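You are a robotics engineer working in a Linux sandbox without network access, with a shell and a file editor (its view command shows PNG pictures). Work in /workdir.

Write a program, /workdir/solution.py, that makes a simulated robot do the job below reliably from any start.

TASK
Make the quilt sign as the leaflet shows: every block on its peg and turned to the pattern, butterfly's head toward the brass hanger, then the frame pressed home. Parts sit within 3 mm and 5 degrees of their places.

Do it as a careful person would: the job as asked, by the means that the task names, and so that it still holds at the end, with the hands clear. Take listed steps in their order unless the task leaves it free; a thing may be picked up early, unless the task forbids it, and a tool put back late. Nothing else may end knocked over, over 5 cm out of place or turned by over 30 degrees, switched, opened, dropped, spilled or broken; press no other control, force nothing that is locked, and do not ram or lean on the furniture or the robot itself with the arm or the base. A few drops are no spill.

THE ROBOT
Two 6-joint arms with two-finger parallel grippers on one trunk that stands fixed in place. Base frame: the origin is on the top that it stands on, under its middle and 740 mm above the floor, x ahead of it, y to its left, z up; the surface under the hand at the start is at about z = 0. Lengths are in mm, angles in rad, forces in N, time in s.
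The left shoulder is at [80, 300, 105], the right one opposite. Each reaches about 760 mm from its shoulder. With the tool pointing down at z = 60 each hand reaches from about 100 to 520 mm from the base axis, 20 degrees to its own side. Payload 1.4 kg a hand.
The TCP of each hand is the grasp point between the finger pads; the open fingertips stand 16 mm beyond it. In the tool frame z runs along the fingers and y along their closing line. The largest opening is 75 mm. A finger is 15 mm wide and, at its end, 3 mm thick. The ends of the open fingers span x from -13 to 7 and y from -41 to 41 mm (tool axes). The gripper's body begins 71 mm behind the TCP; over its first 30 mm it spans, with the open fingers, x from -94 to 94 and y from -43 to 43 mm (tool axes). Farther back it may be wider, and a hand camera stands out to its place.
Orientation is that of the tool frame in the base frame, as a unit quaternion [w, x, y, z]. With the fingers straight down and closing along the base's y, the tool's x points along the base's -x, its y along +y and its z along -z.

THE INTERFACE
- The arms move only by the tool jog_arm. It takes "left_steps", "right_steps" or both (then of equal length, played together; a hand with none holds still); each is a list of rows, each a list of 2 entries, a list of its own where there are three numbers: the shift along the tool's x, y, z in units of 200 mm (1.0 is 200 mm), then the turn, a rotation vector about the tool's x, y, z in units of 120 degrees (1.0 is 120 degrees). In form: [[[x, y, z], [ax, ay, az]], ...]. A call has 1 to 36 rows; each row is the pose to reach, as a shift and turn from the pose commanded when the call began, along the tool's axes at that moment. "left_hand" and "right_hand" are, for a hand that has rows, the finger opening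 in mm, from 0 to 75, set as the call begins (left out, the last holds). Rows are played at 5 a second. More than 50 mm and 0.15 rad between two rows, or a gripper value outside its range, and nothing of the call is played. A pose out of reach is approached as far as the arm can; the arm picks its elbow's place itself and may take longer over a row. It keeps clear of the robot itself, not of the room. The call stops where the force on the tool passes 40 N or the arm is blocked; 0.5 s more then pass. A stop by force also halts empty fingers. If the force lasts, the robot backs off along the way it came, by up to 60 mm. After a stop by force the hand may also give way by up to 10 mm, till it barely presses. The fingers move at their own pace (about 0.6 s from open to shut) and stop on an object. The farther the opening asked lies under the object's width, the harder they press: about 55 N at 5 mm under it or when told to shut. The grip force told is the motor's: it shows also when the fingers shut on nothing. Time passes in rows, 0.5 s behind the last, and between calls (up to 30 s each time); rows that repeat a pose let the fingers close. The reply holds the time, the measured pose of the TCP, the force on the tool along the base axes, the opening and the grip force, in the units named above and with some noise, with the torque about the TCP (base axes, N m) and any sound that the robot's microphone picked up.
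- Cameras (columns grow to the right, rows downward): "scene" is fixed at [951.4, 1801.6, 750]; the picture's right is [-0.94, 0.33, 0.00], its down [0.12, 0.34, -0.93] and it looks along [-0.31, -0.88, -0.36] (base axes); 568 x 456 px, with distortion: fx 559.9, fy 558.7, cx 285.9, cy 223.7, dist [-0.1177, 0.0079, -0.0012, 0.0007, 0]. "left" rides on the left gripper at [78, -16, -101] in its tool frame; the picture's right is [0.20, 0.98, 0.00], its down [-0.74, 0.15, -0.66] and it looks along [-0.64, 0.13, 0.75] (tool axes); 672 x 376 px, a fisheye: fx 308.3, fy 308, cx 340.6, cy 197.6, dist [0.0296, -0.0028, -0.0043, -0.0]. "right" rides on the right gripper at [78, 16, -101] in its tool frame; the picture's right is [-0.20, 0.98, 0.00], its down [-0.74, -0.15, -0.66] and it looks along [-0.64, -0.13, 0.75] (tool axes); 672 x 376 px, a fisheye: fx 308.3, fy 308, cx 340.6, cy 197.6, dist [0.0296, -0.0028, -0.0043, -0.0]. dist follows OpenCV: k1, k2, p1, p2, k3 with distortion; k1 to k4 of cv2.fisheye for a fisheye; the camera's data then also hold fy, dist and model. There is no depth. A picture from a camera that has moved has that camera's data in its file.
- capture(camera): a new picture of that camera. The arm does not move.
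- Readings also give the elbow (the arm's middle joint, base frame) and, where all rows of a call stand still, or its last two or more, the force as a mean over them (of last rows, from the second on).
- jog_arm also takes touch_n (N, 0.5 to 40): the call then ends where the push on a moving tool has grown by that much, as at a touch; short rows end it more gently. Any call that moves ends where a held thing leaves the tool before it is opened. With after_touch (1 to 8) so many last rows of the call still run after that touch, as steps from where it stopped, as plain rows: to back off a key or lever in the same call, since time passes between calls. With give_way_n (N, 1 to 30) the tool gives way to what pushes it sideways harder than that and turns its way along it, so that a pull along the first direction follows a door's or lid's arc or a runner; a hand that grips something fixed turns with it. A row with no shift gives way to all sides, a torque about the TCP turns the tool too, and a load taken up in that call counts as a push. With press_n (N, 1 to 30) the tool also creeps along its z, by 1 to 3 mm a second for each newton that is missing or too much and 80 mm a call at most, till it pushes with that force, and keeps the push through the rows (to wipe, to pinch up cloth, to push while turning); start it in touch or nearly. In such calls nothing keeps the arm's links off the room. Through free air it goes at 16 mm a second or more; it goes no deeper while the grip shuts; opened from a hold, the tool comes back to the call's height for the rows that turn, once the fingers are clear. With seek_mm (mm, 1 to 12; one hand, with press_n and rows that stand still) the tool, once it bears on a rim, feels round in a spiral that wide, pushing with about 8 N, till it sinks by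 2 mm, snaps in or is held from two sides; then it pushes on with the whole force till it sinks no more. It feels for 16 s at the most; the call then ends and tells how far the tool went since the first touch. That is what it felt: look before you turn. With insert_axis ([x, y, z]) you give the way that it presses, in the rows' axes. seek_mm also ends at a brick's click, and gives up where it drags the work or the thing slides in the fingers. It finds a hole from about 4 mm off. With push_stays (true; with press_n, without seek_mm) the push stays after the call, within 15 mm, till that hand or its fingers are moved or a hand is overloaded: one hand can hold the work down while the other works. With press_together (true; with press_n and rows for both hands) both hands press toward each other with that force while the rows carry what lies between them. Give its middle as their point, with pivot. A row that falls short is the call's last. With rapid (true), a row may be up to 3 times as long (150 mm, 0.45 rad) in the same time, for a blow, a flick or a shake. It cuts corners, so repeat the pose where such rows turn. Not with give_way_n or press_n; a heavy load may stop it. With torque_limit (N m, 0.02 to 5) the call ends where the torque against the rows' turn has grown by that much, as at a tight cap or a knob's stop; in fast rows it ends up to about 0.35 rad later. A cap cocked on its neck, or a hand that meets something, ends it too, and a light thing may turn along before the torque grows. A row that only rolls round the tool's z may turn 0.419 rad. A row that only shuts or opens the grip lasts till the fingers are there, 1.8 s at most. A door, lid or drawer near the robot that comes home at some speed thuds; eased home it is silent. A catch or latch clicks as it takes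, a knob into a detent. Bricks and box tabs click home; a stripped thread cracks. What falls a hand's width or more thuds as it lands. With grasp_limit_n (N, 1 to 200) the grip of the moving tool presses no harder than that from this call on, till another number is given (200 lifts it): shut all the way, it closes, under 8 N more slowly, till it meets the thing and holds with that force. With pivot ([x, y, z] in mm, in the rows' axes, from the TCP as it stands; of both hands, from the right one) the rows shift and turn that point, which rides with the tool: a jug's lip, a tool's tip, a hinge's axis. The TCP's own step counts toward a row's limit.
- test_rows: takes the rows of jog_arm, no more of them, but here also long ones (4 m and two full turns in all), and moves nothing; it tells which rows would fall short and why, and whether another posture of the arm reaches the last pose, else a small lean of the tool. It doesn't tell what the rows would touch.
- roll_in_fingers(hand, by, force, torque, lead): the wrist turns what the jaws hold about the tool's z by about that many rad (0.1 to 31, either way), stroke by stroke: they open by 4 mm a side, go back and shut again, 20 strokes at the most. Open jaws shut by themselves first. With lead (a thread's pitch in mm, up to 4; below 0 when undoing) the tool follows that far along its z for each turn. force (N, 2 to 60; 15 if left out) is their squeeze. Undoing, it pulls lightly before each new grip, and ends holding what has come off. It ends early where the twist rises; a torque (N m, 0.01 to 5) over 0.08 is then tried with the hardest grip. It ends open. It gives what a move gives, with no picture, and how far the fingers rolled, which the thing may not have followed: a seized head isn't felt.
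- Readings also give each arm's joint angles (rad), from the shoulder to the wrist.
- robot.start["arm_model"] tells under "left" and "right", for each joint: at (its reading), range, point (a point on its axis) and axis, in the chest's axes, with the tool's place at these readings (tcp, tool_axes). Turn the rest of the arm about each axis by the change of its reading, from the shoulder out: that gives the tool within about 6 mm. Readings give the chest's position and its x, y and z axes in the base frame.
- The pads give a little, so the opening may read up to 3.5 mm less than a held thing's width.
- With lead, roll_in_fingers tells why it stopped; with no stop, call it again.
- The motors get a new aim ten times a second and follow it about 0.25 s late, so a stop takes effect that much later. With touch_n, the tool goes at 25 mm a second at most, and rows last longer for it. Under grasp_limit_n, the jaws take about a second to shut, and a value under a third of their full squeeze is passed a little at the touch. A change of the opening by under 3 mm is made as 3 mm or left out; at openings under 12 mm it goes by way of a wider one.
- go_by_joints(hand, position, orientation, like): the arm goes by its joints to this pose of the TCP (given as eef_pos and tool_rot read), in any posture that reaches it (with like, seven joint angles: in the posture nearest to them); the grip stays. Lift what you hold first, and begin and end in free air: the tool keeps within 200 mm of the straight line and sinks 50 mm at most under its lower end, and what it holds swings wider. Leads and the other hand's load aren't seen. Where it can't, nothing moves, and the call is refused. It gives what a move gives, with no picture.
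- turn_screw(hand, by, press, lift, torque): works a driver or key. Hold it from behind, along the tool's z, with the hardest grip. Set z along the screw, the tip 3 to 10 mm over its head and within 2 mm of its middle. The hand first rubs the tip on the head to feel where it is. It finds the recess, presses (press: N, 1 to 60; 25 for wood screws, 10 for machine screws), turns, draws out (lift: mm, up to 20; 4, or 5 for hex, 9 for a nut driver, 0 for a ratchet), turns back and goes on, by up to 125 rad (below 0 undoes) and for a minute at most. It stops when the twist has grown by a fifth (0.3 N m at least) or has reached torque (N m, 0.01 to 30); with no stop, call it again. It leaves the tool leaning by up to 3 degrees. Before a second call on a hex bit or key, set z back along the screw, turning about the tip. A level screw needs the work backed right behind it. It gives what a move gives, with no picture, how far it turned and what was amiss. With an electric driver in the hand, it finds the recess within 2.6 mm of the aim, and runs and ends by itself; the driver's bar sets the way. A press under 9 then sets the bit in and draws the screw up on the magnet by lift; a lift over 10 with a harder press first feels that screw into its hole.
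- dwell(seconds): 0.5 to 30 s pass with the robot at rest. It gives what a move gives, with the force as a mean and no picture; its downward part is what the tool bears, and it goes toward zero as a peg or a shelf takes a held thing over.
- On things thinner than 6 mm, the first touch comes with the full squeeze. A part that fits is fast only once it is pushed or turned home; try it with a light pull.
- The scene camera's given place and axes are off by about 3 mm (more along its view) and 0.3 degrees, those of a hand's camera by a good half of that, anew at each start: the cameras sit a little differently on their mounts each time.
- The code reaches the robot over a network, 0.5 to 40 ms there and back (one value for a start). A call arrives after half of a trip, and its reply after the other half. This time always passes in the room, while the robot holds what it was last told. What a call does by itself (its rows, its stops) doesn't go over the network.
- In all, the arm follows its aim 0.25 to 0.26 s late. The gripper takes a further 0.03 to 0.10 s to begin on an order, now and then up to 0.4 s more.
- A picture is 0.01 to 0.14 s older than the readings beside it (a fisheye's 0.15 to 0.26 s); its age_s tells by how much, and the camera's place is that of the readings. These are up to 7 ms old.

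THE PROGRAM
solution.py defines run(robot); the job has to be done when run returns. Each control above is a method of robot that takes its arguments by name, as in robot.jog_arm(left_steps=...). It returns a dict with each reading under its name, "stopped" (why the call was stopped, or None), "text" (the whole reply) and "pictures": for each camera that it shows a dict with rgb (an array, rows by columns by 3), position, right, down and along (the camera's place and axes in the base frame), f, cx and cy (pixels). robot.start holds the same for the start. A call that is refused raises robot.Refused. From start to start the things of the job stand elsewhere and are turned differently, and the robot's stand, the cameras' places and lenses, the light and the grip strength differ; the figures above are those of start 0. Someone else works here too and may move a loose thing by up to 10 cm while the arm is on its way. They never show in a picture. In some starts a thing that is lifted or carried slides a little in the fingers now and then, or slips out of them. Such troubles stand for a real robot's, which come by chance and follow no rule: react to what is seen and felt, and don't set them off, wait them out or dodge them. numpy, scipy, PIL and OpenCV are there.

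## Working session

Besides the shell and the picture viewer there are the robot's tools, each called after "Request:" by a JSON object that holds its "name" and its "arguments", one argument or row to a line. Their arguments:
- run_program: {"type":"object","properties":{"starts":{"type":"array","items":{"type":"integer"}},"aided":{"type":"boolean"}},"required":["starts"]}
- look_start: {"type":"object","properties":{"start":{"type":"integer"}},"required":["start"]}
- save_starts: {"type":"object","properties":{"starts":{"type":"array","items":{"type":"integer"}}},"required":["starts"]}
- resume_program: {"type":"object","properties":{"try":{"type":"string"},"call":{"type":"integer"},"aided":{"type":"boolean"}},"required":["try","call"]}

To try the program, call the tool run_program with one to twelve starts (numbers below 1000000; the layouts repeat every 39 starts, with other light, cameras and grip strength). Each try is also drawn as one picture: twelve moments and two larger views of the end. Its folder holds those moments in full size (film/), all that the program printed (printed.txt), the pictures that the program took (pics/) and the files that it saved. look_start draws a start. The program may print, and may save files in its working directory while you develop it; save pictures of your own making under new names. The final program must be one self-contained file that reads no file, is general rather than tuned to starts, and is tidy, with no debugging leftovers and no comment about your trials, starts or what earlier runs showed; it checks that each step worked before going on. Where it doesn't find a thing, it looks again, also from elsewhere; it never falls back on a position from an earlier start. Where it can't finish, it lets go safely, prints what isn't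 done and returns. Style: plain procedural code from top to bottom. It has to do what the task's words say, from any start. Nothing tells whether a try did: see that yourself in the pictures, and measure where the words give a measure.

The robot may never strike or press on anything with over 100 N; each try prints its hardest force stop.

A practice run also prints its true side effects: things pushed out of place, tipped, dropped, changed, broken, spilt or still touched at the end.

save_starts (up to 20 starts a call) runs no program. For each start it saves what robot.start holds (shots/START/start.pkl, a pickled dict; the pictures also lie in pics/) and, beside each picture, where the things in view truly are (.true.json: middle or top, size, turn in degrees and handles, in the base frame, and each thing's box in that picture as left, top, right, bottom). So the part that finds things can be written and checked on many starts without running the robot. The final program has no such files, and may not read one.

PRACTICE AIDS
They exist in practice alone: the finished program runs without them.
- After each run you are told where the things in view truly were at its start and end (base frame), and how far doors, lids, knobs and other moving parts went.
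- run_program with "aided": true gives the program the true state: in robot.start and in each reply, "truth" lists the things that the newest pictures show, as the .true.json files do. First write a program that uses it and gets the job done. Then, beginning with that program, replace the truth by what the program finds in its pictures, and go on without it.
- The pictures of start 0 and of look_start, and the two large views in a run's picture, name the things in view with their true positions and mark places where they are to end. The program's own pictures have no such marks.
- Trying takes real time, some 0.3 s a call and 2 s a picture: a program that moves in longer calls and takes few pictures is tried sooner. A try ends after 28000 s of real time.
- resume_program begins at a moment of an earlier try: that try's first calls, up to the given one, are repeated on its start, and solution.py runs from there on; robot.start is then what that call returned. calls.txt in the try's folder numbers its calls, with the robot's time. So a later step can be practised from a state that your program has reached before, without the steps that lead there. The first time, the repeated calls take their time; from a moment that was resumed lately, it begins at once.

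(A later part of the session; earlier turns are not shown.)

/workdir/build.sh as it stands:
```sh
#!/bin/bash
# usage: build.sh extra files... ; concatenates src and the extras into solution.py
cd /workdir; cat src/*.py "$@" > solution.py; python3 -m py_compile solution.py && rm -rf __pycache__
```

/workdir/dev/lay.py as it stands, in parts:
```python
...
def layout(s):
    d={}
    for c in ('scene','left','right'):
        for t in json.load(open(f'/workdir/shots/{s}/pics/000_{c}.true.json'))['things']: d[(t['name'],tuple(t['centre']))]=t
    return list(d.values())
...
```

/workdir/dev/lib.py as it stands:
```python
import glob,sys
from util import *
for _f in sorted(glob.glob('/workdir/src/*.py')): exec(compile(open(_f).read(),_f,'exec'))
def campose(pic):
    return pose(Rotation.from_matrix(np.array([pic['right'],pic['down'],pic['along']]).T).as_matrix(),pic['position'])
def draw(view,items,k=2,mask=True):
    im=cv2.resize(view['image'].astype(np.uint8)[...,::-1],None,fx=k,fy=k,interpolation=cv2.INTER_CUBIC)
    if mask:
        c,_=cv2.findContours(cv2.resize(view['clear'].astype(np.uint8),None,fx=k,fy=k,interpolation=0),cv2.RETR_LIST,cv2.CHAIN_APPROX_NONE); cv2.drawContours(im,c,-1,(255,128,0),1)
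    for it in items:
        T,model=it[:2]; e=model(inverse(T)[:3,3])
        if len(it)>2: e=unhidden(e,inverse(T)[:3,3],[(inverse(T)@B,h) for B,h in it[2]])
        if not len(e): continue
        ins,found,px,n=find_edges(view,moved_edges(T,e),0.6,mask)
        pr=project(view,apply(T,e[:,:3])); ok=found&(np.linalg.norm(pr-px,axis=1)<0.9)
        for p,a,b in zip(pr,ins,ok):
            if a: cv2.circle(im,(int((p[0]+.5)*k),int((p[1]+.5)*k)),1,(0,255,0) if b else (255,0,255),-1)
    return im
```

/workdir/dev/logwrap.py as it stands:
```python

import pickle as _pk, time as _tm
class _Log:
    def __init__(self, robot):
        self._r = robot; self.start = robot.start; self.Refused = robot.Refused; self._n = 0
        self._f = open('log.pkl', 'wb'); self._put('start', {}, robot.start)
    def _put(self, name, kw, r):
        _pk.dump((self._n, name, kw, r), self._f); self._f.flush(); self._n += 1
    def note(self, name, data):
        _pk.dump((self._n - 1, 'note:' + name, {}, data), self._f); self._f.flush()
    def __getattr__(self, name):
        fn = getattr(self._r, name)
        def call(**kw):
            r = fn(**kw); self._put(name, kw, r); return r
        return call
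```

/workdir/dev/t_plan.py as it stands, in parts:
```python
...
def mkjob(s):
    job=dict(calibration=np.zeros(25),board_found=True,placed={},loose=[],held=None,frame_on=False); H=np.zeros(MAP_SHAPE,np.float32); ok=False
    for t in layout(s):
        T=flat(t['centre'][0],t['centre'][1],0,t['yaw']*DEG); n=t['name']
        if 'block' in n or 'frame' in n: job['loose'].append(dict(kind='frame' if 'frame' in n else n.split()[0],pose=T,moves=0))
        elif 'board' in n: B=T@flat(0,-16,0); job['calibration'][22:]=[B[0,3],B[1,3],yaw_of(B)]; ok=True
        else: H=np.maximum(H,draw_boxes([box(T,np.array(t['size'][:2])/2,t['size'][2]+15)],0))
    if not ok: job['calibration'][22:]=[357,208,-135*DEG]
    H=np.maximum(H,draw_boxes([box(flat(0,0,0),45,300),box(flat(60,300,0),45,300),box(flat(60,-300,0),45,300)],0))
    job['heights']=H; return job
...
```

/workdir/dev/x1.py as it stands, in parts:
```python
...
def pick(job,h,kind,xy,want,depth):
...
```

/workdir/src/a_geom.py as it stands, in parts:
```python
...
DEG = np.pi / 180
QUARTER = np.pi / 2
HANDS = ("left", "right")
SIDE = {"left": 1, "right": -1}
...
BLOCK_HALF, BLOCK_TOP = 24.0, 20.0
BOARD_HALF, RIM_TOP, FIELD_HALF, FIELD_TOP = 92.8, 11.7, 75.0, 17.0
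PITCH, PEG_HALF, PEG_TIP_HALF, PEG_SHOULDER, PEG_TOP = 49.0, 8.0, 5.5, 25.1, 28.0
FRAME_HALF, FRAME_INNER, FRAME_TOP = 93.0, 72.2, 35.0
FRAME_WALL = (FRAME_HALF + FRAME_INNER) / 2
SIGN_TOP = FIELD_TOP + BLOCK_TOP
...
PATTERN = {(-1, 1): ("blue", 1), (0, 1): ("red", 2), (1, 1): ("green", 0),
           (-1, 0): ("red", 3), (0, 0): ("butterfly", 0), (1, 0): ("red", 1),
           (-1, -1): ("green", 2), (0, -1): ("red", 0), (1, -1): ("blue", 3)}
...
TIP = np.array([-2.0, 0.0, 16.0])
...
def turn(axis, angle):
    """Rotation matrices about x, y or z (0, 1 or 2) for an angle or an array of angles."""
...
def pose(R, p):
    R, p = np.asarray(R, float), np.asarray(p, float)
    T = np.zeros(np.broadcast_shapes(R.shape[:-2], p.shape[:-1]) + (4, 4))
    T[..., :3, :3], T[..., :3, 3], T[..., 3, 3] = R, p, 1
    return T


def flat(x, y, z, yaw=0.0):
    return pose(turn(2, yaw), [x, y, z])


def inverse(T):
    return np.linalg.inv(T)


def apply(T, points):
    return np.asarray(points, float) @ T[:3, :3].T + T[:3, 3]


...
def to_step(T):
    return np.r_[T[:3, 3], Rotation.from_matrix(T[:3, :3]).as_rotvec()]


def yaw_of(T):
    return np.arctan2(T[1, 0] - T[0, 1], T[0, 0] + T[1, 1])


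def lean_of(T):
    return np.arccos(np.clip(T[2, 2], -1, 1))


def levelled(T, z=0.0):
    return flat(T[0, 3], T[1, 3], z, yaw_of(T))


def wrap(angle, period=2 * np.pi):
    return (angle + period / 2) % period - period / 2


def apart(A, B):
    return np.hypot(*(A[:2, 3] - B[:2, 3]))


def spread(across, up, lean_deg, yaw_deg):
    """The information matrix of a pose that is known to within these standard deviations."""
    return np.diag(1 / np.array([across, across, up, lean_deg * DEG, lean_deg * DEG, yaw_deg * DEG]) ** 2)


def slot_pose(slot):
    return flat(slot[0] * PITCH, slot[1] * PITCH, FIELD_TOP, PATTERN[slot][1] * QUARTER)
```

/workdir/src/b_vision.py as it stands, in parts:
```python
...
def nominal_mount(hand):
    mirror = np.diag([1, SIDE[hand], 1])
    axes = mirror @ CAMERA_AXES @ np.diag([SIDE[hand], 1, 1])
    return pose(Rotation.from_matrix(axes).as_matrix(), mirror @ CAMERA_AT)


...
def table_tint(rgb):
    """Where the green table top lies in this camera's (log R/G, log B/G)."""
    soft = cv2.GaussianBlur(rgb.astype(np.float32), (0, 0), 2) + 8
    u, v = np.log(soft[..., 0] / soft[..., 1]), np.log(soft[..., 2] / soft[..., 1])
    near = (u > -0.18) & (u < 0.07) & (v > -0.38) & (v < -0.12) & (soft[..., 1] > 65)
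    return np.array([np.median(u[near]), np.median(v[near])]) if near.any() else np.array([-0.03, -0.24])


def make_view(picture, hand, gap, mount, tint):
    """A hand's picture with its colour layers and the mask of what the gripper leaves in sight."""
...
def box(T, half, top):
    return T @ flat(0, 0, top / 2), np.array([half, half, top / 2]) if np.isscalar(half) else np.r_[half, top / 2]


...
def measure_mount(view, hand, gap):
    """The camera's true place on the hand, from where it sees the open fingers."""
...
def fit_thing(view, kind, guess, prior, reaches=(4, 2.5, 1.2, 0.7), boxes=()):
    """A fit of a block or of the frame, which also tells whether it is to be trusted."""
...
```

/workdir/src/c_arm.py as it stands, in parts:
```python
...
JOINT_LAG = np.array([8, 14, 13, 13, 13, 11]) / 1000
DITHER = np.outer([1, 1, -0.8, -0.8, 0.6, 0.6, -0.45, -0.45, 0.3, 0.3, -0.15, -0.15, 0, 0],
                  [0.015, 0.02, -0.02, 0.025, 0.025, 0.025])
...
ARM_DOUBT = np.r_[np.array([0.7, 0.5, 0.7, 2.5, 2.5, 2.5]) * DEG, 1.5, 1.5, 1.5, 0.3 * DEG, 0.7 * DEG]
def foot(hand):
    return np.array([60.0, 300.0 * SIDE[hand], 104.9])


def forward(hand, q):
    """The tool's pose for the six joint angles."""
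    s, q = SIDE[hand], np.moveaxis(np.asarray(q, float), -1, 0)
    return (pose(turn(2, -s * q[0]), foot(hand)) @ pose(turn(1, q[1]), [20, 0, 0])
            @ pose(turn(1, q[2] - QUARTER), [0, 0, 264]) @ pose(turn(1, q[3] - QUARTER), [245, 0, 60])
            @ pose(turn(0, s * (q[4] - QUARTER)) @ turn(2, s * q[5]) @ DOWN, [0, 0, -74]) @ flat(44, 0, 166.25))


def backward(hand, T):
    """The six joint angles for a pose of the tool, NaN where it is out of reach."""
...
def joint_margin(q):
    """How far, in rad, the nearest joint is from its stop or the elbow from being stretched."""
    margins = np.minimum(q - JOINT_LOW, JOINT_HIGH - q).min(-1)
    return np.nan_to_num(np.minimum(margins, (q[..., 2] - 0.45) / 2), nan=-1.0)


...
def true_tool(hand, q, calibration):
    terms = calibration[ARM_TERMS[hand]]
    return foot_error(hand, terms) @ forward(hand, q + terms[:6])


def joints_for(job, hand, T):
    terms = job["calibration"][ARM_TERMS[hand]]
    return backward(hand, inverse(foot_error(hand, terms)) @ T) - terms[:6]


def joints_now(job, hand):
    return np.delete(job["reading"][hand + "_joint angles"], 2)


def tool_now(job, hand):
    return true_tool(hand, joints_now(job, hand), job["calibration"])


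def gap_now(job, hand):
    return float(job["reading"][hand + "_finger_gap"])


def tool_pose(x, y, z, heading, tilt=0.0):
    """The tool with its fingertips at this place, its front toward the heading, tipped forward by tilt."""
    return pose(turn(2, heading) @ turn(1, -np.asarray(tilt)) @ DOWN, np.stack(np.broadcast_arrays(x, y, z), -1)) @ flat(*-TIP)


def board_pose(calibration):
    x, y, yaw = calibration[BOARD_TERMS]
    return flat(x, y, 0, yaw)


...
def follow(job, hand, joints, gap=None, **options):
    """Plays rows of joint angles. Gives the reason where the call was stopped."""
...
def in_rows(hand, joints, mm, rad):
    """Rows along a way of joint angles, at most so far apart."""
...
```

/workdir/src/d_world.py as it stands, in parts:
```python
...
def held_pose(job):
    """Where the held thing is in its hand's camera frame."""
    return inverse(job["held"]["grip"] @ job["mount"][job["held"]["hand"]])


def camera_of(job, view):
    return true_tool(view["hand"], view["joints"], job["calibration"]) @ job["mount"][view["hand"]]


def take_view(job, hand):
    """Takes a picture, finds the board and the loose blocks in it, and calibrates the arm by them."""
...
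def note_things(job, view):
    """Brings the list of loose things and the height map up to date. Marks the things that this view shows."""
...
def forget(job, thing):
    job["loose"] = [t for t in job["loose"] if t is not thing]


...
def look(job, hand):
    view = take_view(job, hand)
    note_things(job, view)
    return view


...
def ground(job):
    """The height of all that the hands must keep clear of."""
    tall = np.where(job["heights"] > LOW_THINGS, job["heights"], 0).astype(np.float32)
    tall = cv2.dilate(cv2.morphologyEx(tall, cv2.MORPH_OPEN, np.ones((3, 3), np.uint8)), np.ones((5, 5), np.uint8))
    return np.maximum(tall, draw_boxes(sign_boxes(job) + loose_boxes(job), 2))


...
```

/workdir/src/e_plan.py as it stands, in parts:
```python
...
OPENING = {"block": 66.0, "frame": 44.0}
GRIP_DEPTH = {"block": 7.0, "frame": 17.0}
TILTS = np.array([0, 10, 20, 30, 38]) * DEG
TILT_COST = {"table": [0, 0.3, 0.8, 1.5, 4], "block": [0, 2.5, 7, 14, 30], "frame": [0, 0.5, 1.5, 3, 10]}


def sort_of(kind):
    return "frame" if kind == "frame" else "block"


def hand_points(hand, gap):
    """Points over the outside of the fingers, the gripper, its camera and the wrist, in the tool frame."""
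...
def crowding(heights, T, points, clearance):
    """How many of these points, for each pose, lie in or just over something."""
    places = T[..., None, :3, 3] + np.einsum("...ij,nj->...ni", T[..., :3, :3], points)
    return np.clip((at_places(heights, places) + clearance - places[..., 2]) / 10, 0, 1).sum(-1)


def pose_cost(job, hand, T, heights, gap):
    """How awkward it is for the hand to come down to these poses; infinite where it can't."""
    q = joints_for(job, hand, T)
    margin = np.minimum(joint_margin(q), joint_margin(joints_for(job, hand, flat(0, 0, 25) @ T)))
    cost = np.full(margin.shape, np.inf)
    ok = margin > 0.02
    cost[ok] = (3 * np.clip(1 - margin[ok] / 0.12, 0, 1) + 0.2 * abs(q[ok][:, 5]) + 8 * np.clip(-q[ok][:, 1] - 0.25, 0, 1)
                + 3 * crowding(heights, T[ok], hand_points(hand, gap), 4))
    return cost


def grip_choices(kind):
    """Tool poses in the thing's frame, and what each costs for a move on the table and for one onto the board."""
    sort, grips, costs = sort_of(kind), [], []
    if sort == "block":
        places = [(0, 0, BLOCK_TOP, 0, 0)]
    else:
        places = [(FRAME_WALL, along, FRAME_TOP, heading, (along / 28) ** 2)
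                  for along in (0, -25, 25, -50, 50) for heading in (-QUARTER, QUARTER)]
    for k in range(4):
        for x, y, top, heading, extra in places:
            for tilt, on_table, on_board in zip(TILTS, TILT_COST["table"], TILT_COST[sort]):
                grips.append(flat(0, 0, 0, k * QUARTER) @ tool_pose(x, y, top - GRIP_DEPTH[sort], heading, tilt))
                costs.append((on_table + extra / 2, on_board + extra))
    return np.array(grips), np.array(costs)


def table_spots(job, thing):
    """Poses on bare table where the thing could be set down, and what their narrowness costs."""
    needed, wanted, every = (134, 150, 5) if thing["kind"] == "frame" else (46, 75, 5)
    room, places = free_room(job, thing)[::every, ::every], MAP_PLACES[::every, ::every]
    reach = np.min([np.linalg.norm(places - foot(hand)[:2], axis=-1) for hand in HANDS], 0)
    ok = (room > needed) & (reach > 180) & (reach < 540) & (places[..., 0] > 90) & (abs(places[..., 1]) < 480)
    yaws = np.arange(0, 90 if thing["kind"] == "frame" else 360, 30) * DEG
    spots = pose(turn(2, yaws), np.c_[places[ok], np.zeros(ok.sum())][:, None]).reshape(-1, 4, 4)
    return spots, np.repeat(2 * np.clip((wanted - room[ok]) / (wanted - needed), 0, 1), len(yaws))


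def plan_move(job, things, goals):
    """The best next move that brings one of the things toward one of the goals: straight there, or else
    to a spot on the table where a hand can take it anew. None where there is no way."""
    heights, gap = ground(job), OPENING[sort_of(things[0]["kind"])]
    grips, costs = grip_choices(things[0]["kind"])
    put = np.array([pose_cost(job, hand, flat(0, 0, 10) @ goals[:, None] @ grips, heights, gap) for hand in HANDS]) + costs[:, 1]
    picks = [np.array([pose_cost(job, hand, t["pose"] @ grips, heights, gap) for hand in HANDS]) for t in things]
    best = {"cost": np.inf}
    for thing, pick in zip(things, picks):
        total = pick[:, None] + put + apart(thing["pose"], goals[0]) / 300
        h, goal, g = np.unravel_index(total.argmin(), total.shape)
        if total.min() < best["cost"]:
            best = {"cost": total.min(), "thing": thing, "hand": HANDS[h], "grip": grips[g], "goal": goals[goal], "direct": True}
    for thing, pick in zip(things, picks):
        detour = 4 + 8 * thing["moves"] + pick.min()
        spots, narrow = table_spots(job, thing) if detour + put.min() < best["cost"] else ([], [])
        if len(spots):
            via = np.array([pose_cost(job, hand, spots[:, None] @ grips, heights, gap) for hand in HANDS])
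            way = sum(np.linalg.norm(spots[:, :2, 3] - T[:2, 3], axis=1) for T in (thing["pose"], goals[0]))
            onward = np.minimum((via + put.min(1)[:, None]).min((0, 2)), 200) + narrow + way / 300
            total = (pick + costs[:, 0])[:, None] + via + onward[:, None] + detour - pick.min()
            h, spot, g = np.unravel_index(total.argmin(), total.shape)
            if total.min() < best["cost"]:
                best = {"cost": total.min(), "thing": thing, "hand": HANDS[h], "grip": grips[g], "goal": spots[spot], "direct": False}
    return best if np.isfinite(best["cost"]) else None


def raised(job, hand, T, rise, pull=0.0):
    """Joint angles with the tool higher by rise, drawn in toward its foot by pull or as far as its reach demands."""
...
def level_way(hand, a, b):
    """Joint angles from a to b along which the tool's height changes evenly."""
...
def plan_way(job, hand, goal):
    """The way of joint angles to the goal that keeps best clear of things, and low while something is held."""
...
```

```bash
cd /workdir/dev; python3 - <<'E'
from lay import *
R=np.arange(150,760,2.)
for lean in (0,10):
  for tilt in (0,10,20,30,38,45,50):
    o=[]
    for hd in (0,15,30,45,60,75,90):
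        T=tool_pose(60+R,300,13,hd*DEG,tilt*DEG); T=T@flat(*TIP)@pose(turn(0,lean*DEG),[0,0,0])@flat(*-TIP); T2=tool_pose(60+R,300,13,hd*DEG,tilt*DEG)@flat(*TIP)@pose(turn(0,-lean*DEG),[0,0,0])@flat(*-TIP)
        f=lambda T:R[np.minimum(joint_margin(backward('left',T)),joint_margin(backward('left',flat(0,0,25)@T)))>0.02].max()
        o.append(max(f(T),f(T2)))
    print(lean,tilt,o and np.array(o))
for s in range(39):
    for t in layout(s):
        if 'block' in t['name']:
            d=min((np.hypot(t['centre'][0]-60,t['centre'][1]-y),np.degrees(wrap(t['yaw']*DEG-np.arctan2(t['centre'][1]-y,t['centre'][0]-60),QUARTER))) for y in (300,-300))
            if d[0]>555: print(s,t['name'],t['centre'],np.round(d))
E
```

```text
0 0 [446. 448. 452. 458. 466. 476. 488.]
0 10 [496. 496. 496. 496. 494. 492. 486.]
0 20 [544. 542. 536. 528. 518. 504. 482.]
0 30 [592. 588. 578. 562. 540. 514. 474.]
0 38 [630. 626. 612. 588. 558. 520. 462.]
0 45 [662. 656. 640. 612. 572. 526. 446.]
0 50 [684. 678. 660. 628. 584. 528. 426.]
10 0 [446. 462. 478. 494. 510. 526. 540.]
10 10 [496. 508. 518. 528. 534. 538. 540.]
10 20 [542. 552. 560. 562. 558. 550. 538.]
10 30 [590. 600. 602. 596. 582. 562. 536.]
10 38 [628. 636. 634. 624. 602. 572. 534.]Traceback (most recent call last):
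  File "<stdin>", line 9, in <module>
  File "<stdin>", line 8, in <lambda>
    return umr_maximum(a, axis, None, out, keepdims, initial, where)
ValueError: zero-size array to reduction operation maximum which has no identity
```

```bash
cd /workdir; python3 - <<'E'
s=open('src/e_plan.py').read()
s=s.replace('''TILTS = np.array([0, 10, 20, 30, 38]) * DEG
TILT_COST = {"table": [0, 0.3, 0.8, 1.5, 4], "block": [0, 2.5, 7, 14, 30], "frame": [0, 0.5, 1.5, 3, 10]}
''','''TILTS = np.array([0, 10, 20, 30, 38, 45]) * DEG
TILT_COST = {"table": [0, 0.3, 0.8, 1.5, 4, 9], "block": [0, 3, 8, 16, 50, 100], "frame": [0, 0.5, 1.5, 3, 10, 30]}
''')
a=s.index('def grip_choices'); b=s.index('def table_spots')
s=s[:a]+'''def grip_choices(kind):
    """Tool poses in the thing's frame, and what each costs for a move on the table and for one onto the board."""
    sort, grips, costs = sort_of(kind), [], []
    for tilt, on_table, on_board in zip(TILTS, TILT_COST["table"], TILT_COST[sort]):
        if sort == "frame":
            for along in (0, -25, 25, -50, 50):
                for heading in (-QUARTER, QUARTER):
                    grips.append(tool_pose(FRAME_WALL, along, FRAME_TOP - GRIP_DEPTH[sort], heading, tilt))
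                    costs.append((on_table + (along / 40) ** 2, on_board + (along / 28) ** 2))
            continue
        grips.append(tool_pose(0, 0, BLOCK_TOP - GRIP_DEPTH[sort], 0, tilt))
        costs.append((on_table, on_board))
        if tilt > 25 * DEG:
            for skew, lean, extra in ((12, 0, 2), (-12, 0, 2), (12, 9, 6), (-12, -9, 6)):
                tips = pose(turn(0, lean * DEG), [0, 0, BLOCK_TOP - GRIP_DEPTH[sort]])
                grips.append(tips @ tool_pose(0, 0, 0, skew * DEG, tilt))
                costs.append((on_table + extra, np.inf))
    quarters = pose(turn(2, np.arange(4) * QUARTER), np.zeros(3))
    return (quarters[:, None] @ np.array(grips)).reshape(-1, 4, 4), np.tile(costs, (4, 1))


'''+s[b:]
s=s.replace('''            via = np.array([pose_cost(job, hand, spots[:, None] @ grips, heights, gap) for hand in HANDS])
''','''            via = np.full((len(HANDS), len(spots), len(grips)), np.inf)
            for h, hand in enumerate(HANDS):
                useful = (pick[h] + costs[:, 0] < (pick + costs[:, 0]).min() + 6) | (put[h].min(0) < put.min() + 6)
                via[h][:, useful] = pose_cost(job, hand, spots[:, None] @ grips[useful], heights, gap)
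''')
s=s.replace('''                + 3 * crowding(heights, T[ok], hand_points(hand, gap), 4))
''','''                + 3 * crowding(heights, T[ok], hand_points(hand, gap), 4))
    for failed in job["failed"]:
        cost += 3 * ((abs(T - failed)[..., :3, 3].max(-1) < 15) & (abs(T - failed)[..., :3, :3].max((-1, -2)) < 0.12))
''')
open('src/e_plan.py','w').write(s)
E
cat > src/f_move.py <<'E'

# ---------------------------------------------------------------- moving a hand

def go_to_joints(job, hand, q):
    """Goes to these joint angles in a way that also fixes what the arm is commanded to."""
    T = forward(hand, q)
    x, y, z, w = Rotation.from_matrix(T[:3, :3]).as_quat()
    try:
        job["reading"] = job["robot"].go_by_joints(hand=hand, position=T[:3, 3].tolist(), orientation=[w, x, y, z],
                                                   like=np.insert(q, 2, 0).tolist())
        job["command"][hand] = joints_now(job, hand) if job["reading"]["stopped"] else q
    except job["robot"].Refused:
        job["command"][hand] = joints_now(job, hand)


def travel(job, hand, goal, gap=None):
    """Takes the hand through free air to these joint angles. Tells whether it got there."""
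    way = plan_way(job, hand, goal)
    rows = in_rows(hand, way, 22, 0.1) if job["held"] else in_rows(hand, way, 38, 0.135)
    job["bias"] = np.zeros(6)
    stopped = follow(job, hand, np.vstack([rows, [goal] * 2]), gap)
    if not stopped and abs(joints_now(job, hand) - goal).max() > 0.045:
        go_to_joints(job, hand, goal)
    report(job, hand, "travel", true_tool(hand, goal, job["calibration"]))  #D
    return not stopped


def park(job, hand):
    """Draws the hand in and turns it outward, out of the other one's way."""
    azimuths = SIDE[hand] * np.array([45, 30, 60, 15]) * DEG
    T = tool_pose(*(foot(hand)[:2, None] + 200 * np.array([np.cos(azimuths), np.sin(azimuths)])), 140, azimuths)
    choice = crowding(ground(job), T, hand_points(hand, 75), 15).argmin()
    travel(job, hand, raised(job, hand, T[choice], 0), 75)


def use_hand(job, hand):
    if job["working"] not in (None, hand):
        park(job, job["working"])
    job["working"] = hand


def move(job, hand, T, mm=12, shake=False, gap=None):
    """A short straight move to this pose, with the joints' friction led ahead of or shaken out."""
    start, goal = job["command"][hand], joints_for(job, hand, T) + job["bias"]
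    if not np.isfinite(goal).all():
        return False
    lead = JOINT_LAG * np.clip((goal - joints_now(job, hand)) / 0.02, -1, 1)
    rows = in_rows(hand, level_way(hand, start, goal), mm, 0.1) + lead
    stopped = follow(job, hand, np.vstack([rows, goal + DITHER if shake else [goal + lead, goal]]), gap)
    report(job, hand, "move", T)  #D
    return not stopped


def settle(job, hand, T, within=0.8, mm=12):
    """Brings the hand to this pose in free air, and learns by how much the joints sag there."""
    for _ in range(3):
        if not move(job, hand, T, mm, shake=True):
            return False
        miss = joints_now(job, hand) - joints_for(job, hand, T)
        job["bias"] = np.clip(job["bias"] - 0.7 * miss, -0.03, 0.03)
        if np.linalg.norm(apply(tool_now(job, hand), TIP) - apply(T, TIP)) < within:
            break
    return True


def set_fingers(job, hand, gap):
    follow(job, hand, [job["command"][hand]] * 4, gap)
    report(job, hand, "fingers", tool_now(job, hand))  #D


def rise(job, hand, by, gap=None):
    """Lifts the hand straight up from where it is."""
    T = tool_now(job, hand)
    stations = [job["command"][hand]] + [raised(job, hand, T, height) + job["bias"] for height in (min(by, 25), by)]
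    stopped = follow(job, hand, np.vstack([in_rows(hand, stations, 10, 0.1), stations[-1:] * 2]), gap)
    report(job, hand, "rise", flat(0, 0, by) @ T)  #D
    return not stopped


def look_out(job, hand, azimuth, radius, height):
    """Turns the hand's camera to a part of the table. Tells whether the hand got there."""
    azimuth = SIDE[hand] * azimuth * DEG
    T = tool_pose(foot(hand)[0] + radius * np.cos(azimuth), foot(hand)[1] + radius * np.sin(azimuth), height, azimuth)
    if radius > 250 and crowding(ground(job), T, hand_points(hand, 75), 15) > 0:
        return False
    use_hand(job, hand)
    return travel(job, hand, raised(job, hand, T, 0), 75)


def survey(job):
    """Sweeps both cameras over the table, and only then reads the views, with the arms calibrated by all of them."""
    views = []
    for hand in HANDS:
        for azimuth in (30, -5, -40, -75):
            look_out(job, hand, azimuth, 210, 155)
            views.append(take_view(job, hand))
    for view in views:
        note_things(job, view)


def search(job, found):
    """Looks from one place after another until found() holds."""
    for radius, height, azimuths in ((210, 155, (-58, -22, 12)), (340, 110, (-65, -40, -15, 10, 35)),
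                                     (190, 150, (-105, -80, -45, -10, 25, 60))):
        for hand in sorted(HANDS, key=lambda h: h != job["working"]):
            for azimuth in azimuths:
                if found():
                    return True
                if look_out(job, hand, azimuth, radius, height):
                    look(job, hand)
    return found()
E
cat > src/g_work.py <<'E'

# ---------------------------------------------------------------- taking and setting down

HELD_GAP = {"block": (42, 52), "frame": (14, 25)}


def still_held(job):
    """Whether the fingers still have their thing. If not, it is no longer counted as held."""
    if job["held"]:
        low, high = HELD_GAP[sort_of(job["held"]["kind"])]
        if not low < gap_now(job, job["held"]["hand"]) < high:
            note("LOST", job["held"]["kind"])  #D
            job["held"] = None
    return job["held"] is not None


def stayed(thing, planned):
    return thing["seen"] and apart(thing["pose"], planned) < 25 and abs(yaw_of(inverse(planned) @ thing["pose"])) < 10 * DEG


def pick_up(job, plan):
    """Takes the thing with the planned grip and lifts it. Tells whether it is in the hand."""
    thing, hand, grip = plan["thing"], plan["hand"], plan["grip"]
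    sort, planned = sort_of(thing["kind"]), thing["pose"]
    if sort == "block" and not plan["direct"]:
        grip = flat(0, 0, -5) @ grip
    use_hand(job, hand)
    travel(job, hand, raised(job, hand, planned @ grip, 58), OPENING[sort])
    look(job, hand)
    if not thing["seen"]:
        job["failed"].append(planned @ grip)
        forget(job, thing)
    if not stayed(thing, planned):
        return False
    planned, target = thing["pose"], thing["pose"] @ grip
    settle(job, hand, flat(0, 0, GRIP_DEPTH[sort] + 14) @ target, 1.5)
    ready = False
    for _ in range(3):
        if not settle(job, hand, target, 1.2):
            break
        look(job, hand)
        if not stayed(thing, planned) or apart(thing["pose"], planned) > 7:
            break
        target = levelled(thing["measured"], thing["measured"][2, 3]) @ grip
        miss = apply(tool_now(job, hand), TIP) - apply(target, TIP)
        note("  pregrasp", miss, thing["measured"][:3, 3])  #D
        ready = np.hypot(*miss[:2]) < 4 and abs(miss[2]) < 2.5
        if np.hypot(*miss[:2]) < 2.5 and abs(miss[2]) < 1.2:
            break
    if ready and thing["seen"]:
        job["held"] = {"kind": thing["kind"], "hand": hand, "grip": grip, "moves": thing["moves"]}
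        forget(job, thing)
        set_fingers(job, hand, 0)
        if still_held(job) and rise(job, hand, 28) and still_held(job):
            look(job, hand)
            if job["held"]["seen"]:
                return True
            move(job, hand, target)
    job["failed"].append(planned @ grip)
    let_go(job, hand, OPENING[sort])
    return False


def let_go(job, hand, gap):
    """Opens the fingers, lifts the hand clear and looks at what it left."""
    set_fingers(job, hand, gap)
    job["held"] = None
    rise(job, hand, 60)
    return look(job, hand)


def free_spot(job, wanted):
    """The pose nearest to the wanted one at which the held thing can be set down as it is held, or None."""
    held = job["held"]
    spots, narrow = table_spots(job, held)
    if not len(spots):
        return None
    cost = pose_cost(job, held["hand"], spots @ held["grip"], ground(job), OPENING[sort_of(held["kind"])]) + narrow
    cost += np.linalg.norm(spots[:, :2, 3] - wanted[:2, 3], axis=1) / 40 + abs(spots - wanted)[:, :2, :2].max((1, 2))
    return spots[cost.argmin()] if np.isfinite(cost.min()) else None


def set_down(job, spot):
    """Sets the held thing down on the table at or near this pose."""
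    held = job["held"]
    hand, gap = held["hand"], OPENING[sort_of(held["kind"])]
    for _ in range(3):
        chosen = free_spot(job, spot)
        spot = spot if chosen is None else chosen
        travel(job, hand, raised(job, hand, spot @ held["grip"], 30))
        if not still_held(job):
            return let_go(job, hand, gap)
        look(job, hand)
        chosen = free_spot(job, spot)
        if chosen is None or apart(chosen, spot) < 30:
            break
    settle(job, hand, flat(0, 0, 9) @ spot @ held["grip"], 2.0)
    move(job, hand, flat(0, 0, -2) @ spot @ held["grip"], 4, shake=True)
    job["loose"].append({"kind": held["kind"], "pose": spot, "range": np.inf, "moves": held["moves"] + 1})
    return let_go(job, hand, gap)


# ---------------------------------------------------------------- the blocks

def board_seen(job, view):
    """The board's pose as this view shows it, else as it is known."""
    return board_pose(job["calibration"]) if view["board"] is None else camera_of(job, view) @ view["board"]


def held_against(job, view, T):
    """The held thing's pose as seen from the place T on the board, as a shift and a turn."""
    return to_step(inverse(board_seen(job, view) @ T) @ camera_of(job, view) @ held_pose(job))


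def tip_depth(grip, top):
    """How far under the held thing's top the fingertips reach."""
    return top - apply(grip, TIP + [[x, y, 0] for x in (-4, 4) for y in (-10, 10)])[:, 2].min() - 1.3


def put_on_peg(job, slot):
    """Lowers the held block onto its peg and lets it drop home. Tells whether the block was let go there."""
    held, seat = job["held"], slot_pose(slot)
    hand = held["hand"]
    beside = [np.subtract(other, slot) for other in job["placed"] if abs(np.subtract(other, slot)).sum() == 1]
    shy = flat(*(-1.2 * np.sum(beside + [(0, 0)], 0)), 0)
    B = board_pose(job["calibration"])
    travel(job, hand, raised(job, hand, B @ seat @ held["grip"], 38))
    for _ in range(5):
        if not still_held(job) or not settle(job, hand, B @ flat(0, 0, 27) @ shy @ seat @ held["grip"], 1.0):
            return False
        view = look(job, hand)
        B, miss = board_seen(job, view), held_against(job, view, shy @ seat)
        note("  above", slot, miss[:3], np.degrees(miss[3:]))  #D
        if not held["seen"] or joint_margin(joints_for(job, hand, B @ seat @ held["grip"])) < 0:
            return False
        if np.hypot(*miss[:2]) > 2.5 or np.linalg.norm(miss[3:]) > 2.5 * DEG:
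            continue
        settle(job, hand, B @ flat(0, 0, 24) @ shy @ seat @ held["grip"], 0.8)
        closing = np.round((seat @ held["grip"])[:2, 1])
        over_neighbour = any(abs(closing @ way) > 0.5 for way in beside)
        lowest = tip_depth(held["grip"], BLOCK_TOP) if over_neighbour else 1.0
        for push in (0, 5):
            move(job, hand, B @ flat(0, 0, min(lowest, 6) - push) @ seat @ held["grip"], 4, shake=True)
            if not still_held(job):
                return True
            view = look(job, hand)
            miss = held_against(job, view, seat)
            note("  lowered", slot, lowest, miss[:3], np.degrees(miss[3:]))  #D
            if miss[2] < PEG_TOP - FIELD_TOP - 2.8 and np.hypot(*miss[:2]) < 3:
                return True
    return False


def check_block(job, view, slot):
    """How far the block on this peg stands proud at its highest corner, or None where it isn't seen there."""
    seat = inverse(camera_of(job, view)) @ board_seen(job, view) @ slot_pose(slot)
    others = [box(seat @ inverse(slot_pose(slot)) @ T, BLOCK_HALF - 2, BLOCK_TOP - 1.5)
              for other, T in job["placed"].items() if other != slot]
    fits = [fit_thing(view, PATTERN[slot][0], seat @ flat(0, 0, z), spread(0.3, 3, 2, 1.5), (2.5, 1.2, 0.7), others)
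            for z in (0, 6)]
    fit = max(fits, key=lambda f: f["share"])
    note("  check", slot, [(round(f["share"], 2), f["count"], round(f["face"], 2), mmdeg(inverse(seat) @ f["pose"])) for f in fits])  #D
    if fit["share"] < 0.6 or fit["face"] < (0.2 if fit["kind"] == "butterfly" else 0.6):
        return None
    T = inverse(seat) @ fit["pose"]
    return T[2, 3] + BLOCK_HALF * lean_of(T) / 2


def press_block(job, hand, slot):
    """Pushes a block that has stuck on its peg home with the shut fingertips."""
    T = tool_now(job, hand)
    tips = (board_pose(job["calibration"]) @ slot_pose(slot))[:2, 3]
    shift = lambda z: flat(*(np.r_[tips, z] - apply(T, TIP))) @ T
    move(job, hand, shift(SIGN_TOP + 25), gap=0)
    move(job, hand, shift(SIGN_TOP - 10), 5, shake=True)
    rise(job, hand, 25)
    return let_go(job, hand, OPENING["block"])


def place_block(job, slot):
    """Fetches a block of the slot's kind and seats it there. Tells whether it sits."""
    kind = PATTERN[slot][0]
    of_kind = lambda: [t for t in job["loose"] if t["kind"] == kind]
    for _ in range(12):
        if not search(job, of_kind):
            return False
        plan = plan_move(job, of_kind(), (board_pose(job["calibration"]) @ slot_pose(slot))[None])
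        if plan is None:
            return False
        note("PLAN", slot, kind, plan["hand"], plan["direct"], round(plan["cost"], 1), plan["thing"]["pose"][:2, 3], plan["goal"][:2, 3], np.degrees(np.arccos(-plan["grip"][2, 2])))  #D
        hand = plan["hand"]
        if not pick_up(job, plan):
            continue
        if not plan["direct"]:
            set_down(job, plan["goal"])
            continue
        on_peg = put_on_peg(job, slot)
        if not on_peg and still_held(job):
            rise(job, hand, 30)
            set_down(job, plan["thing"]["pose"])
            continue
        job["placed"][slot] = slot_pose(slot)
        proud = check_block(job, let_go(job, hand, 57), slot)
        for _ in range(2):
            if proud is not None and proud > 2:
                proud = check_block(job, press_block(job, hand, slot), slot)
        if proud is not None and proud < 3:
            return True
        del job["placed"][slot]
    return False
E
cat > src/z_run.py <<'E'

# ---------------------------------------------------------------- the job

def begin(robot):
    """The program's knowledge at the start: the cameras' tints and places on the hands, and nothing of the table."""
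    job = {"robot": robot, "reading": robot.start, "command": {}, "tint": {}, "mount": {}, "bias": np.zeros(6),
           "calibration": np.zeros(25), "doubt": np.diag(np.r_[ARM_DOUBT, ARM_DOUBT, 100, 100, 1] ** 2),
           "heights": np.full(MAP_SHAPE, UNSEEN), "loose": [], "placed": {}, "failed": [],
           "board_found": False, "frame_on": False, "held": None, "working": None}
    for hand in HANDS:
        picture, gap = robot.start["pictures"][hand], gap_now(job, hand)
        job["tint"][hand] = table_tint(picture["rgb"])
        view = make_view(picture, hand, gap, nominal_mount(hand), job["tint"][hand])
        job["mount"][hand] = measure_mount(view, hand, gap)[0]
    for hand in HANDS:
        azimuth = SIDE[hand] * 30 * DEG
        T = tool_pose(foot(hand)[0] + 210 * np.cos(azimuth), foot(hand)[1] + 210 * np.sin(azimuth), 155, azimuth)
        go_to_joints(job, hand, raised(job, hand, T, 0))
    return job


def run(robot):
    robot = _Log(robot)  #D
    _ROBOT.append(robot)  #D
    job = begin(robot)
    survey(job)
    dump(job, "survey")  #D
    if not search(job, lambda: job["board_found"]):
        print("Not done: the board and its hanger were not found.")
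        return
    for slot in PATTERN:
        if not place_block(job, slot):
            print("Not done:", slot)
            return
    dump(job, "blocks")  #D
    park(job, job["working"])
E
cat > dev/debug.py <<'E'

np.set_printoptions(precision=1,suppress=True,linewidth=250)
_ROBOT=[]
_F=open('notes.txt','w')
def note(*a):
    import re
    print(_ROBOT[0]._n-1 if _ROBOT else '',re.sub(r'np\.float\d+|array|(?<=[ \[]) +','',' '.join(str(x) for x in a)),file=_F,flush=True)
def mmdeg(T):
    e=to_step(T); return np.r_[e[:3],np.degrees(e[3:])]
def report(job,h,tag,T):
    r=job['reading']; N=tool_now(job,h)
    note(tag,h[0],'t',r['clock'],'tip',apply(N,TIP),'err',apply(N,TIP)-apply(T,TIP),round(np.degrees(np.linalg.norm(to_step(inverse(T)@N)[3:])),1),'F',r[h+'_ft_force'],'gap',r[h+'_finger_gap'],('STOP '+r['stopped']) if r['stopped'] else '',[l for l in r['text'].split('\n') if 'sound' in l or 'heard' in l] or '')
def dump(job,name):
    _pk.dump({k:v for k,v in job.items() if k!='robot'},open(name+'.pkl','wb'))
    note('DUMP',name,[(t['kind'],t['pose'][:2,3]) for t in job['loose']])
E
./build.sh dev/logwrap.py dev/debug.py; cd dev; sed -i "s/frame_on=False)/frame_on=False,failed=[])/; s/for s in range(39):/for s in map(int,sys.argv[1:]):/" t_plan.py; python3 t_plan.py 1 8 14 17 18 28 36
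```

```text
1 l0(1) l0(1) l0(1) l0(1) l0(1) r0(3) l10(4) l38>(10) l0(1) l30>(7) l0(1) F:r0(2)a0 1s
8 l0>(6) r0(1) r0(1) r0(1) r0(1) l38>(11) r0(1) r0(1) l0(4) r30>(7) r0(2) l0>(6) r0(1) F:r0(2)a0 2s
14 r20>(7) r0(1) r0(1) r0(1) r0(1) r0(1) r0(1) l0(1) l0(3) l30>(9) r0(1) F:r38>(10)a25 F:r0(1)a0 2s
17 l0(1) l0(1) l0(1) l0(1) l0(1) l0(1) l10(4) l38>(12) l0(1) l20>(7) l0(1) F:l30(6)a0 1s
18 l0(1) l0(1) l0(1) l0(1) l0(1) l0(1) l0(1) l10(5) l41>(17) l0(1) F:r0(2)a0 1s
28 l0(1) l0(1) l0(1) l20>(6) l0(1) l20>(6) l0(1) r30>(9) l0(1) r0>(6) l0(1) l30>(14) l0(1) l0(2) F:l0(1)a0 3s
36 l0(1) l0(1) l0(1) l0(1) l20>(6) l0(1) r30>(7) l0(1) r0>(6) l0(1) l38>(12) l0(1) l0(1) F:r0(2)a0 2s
```

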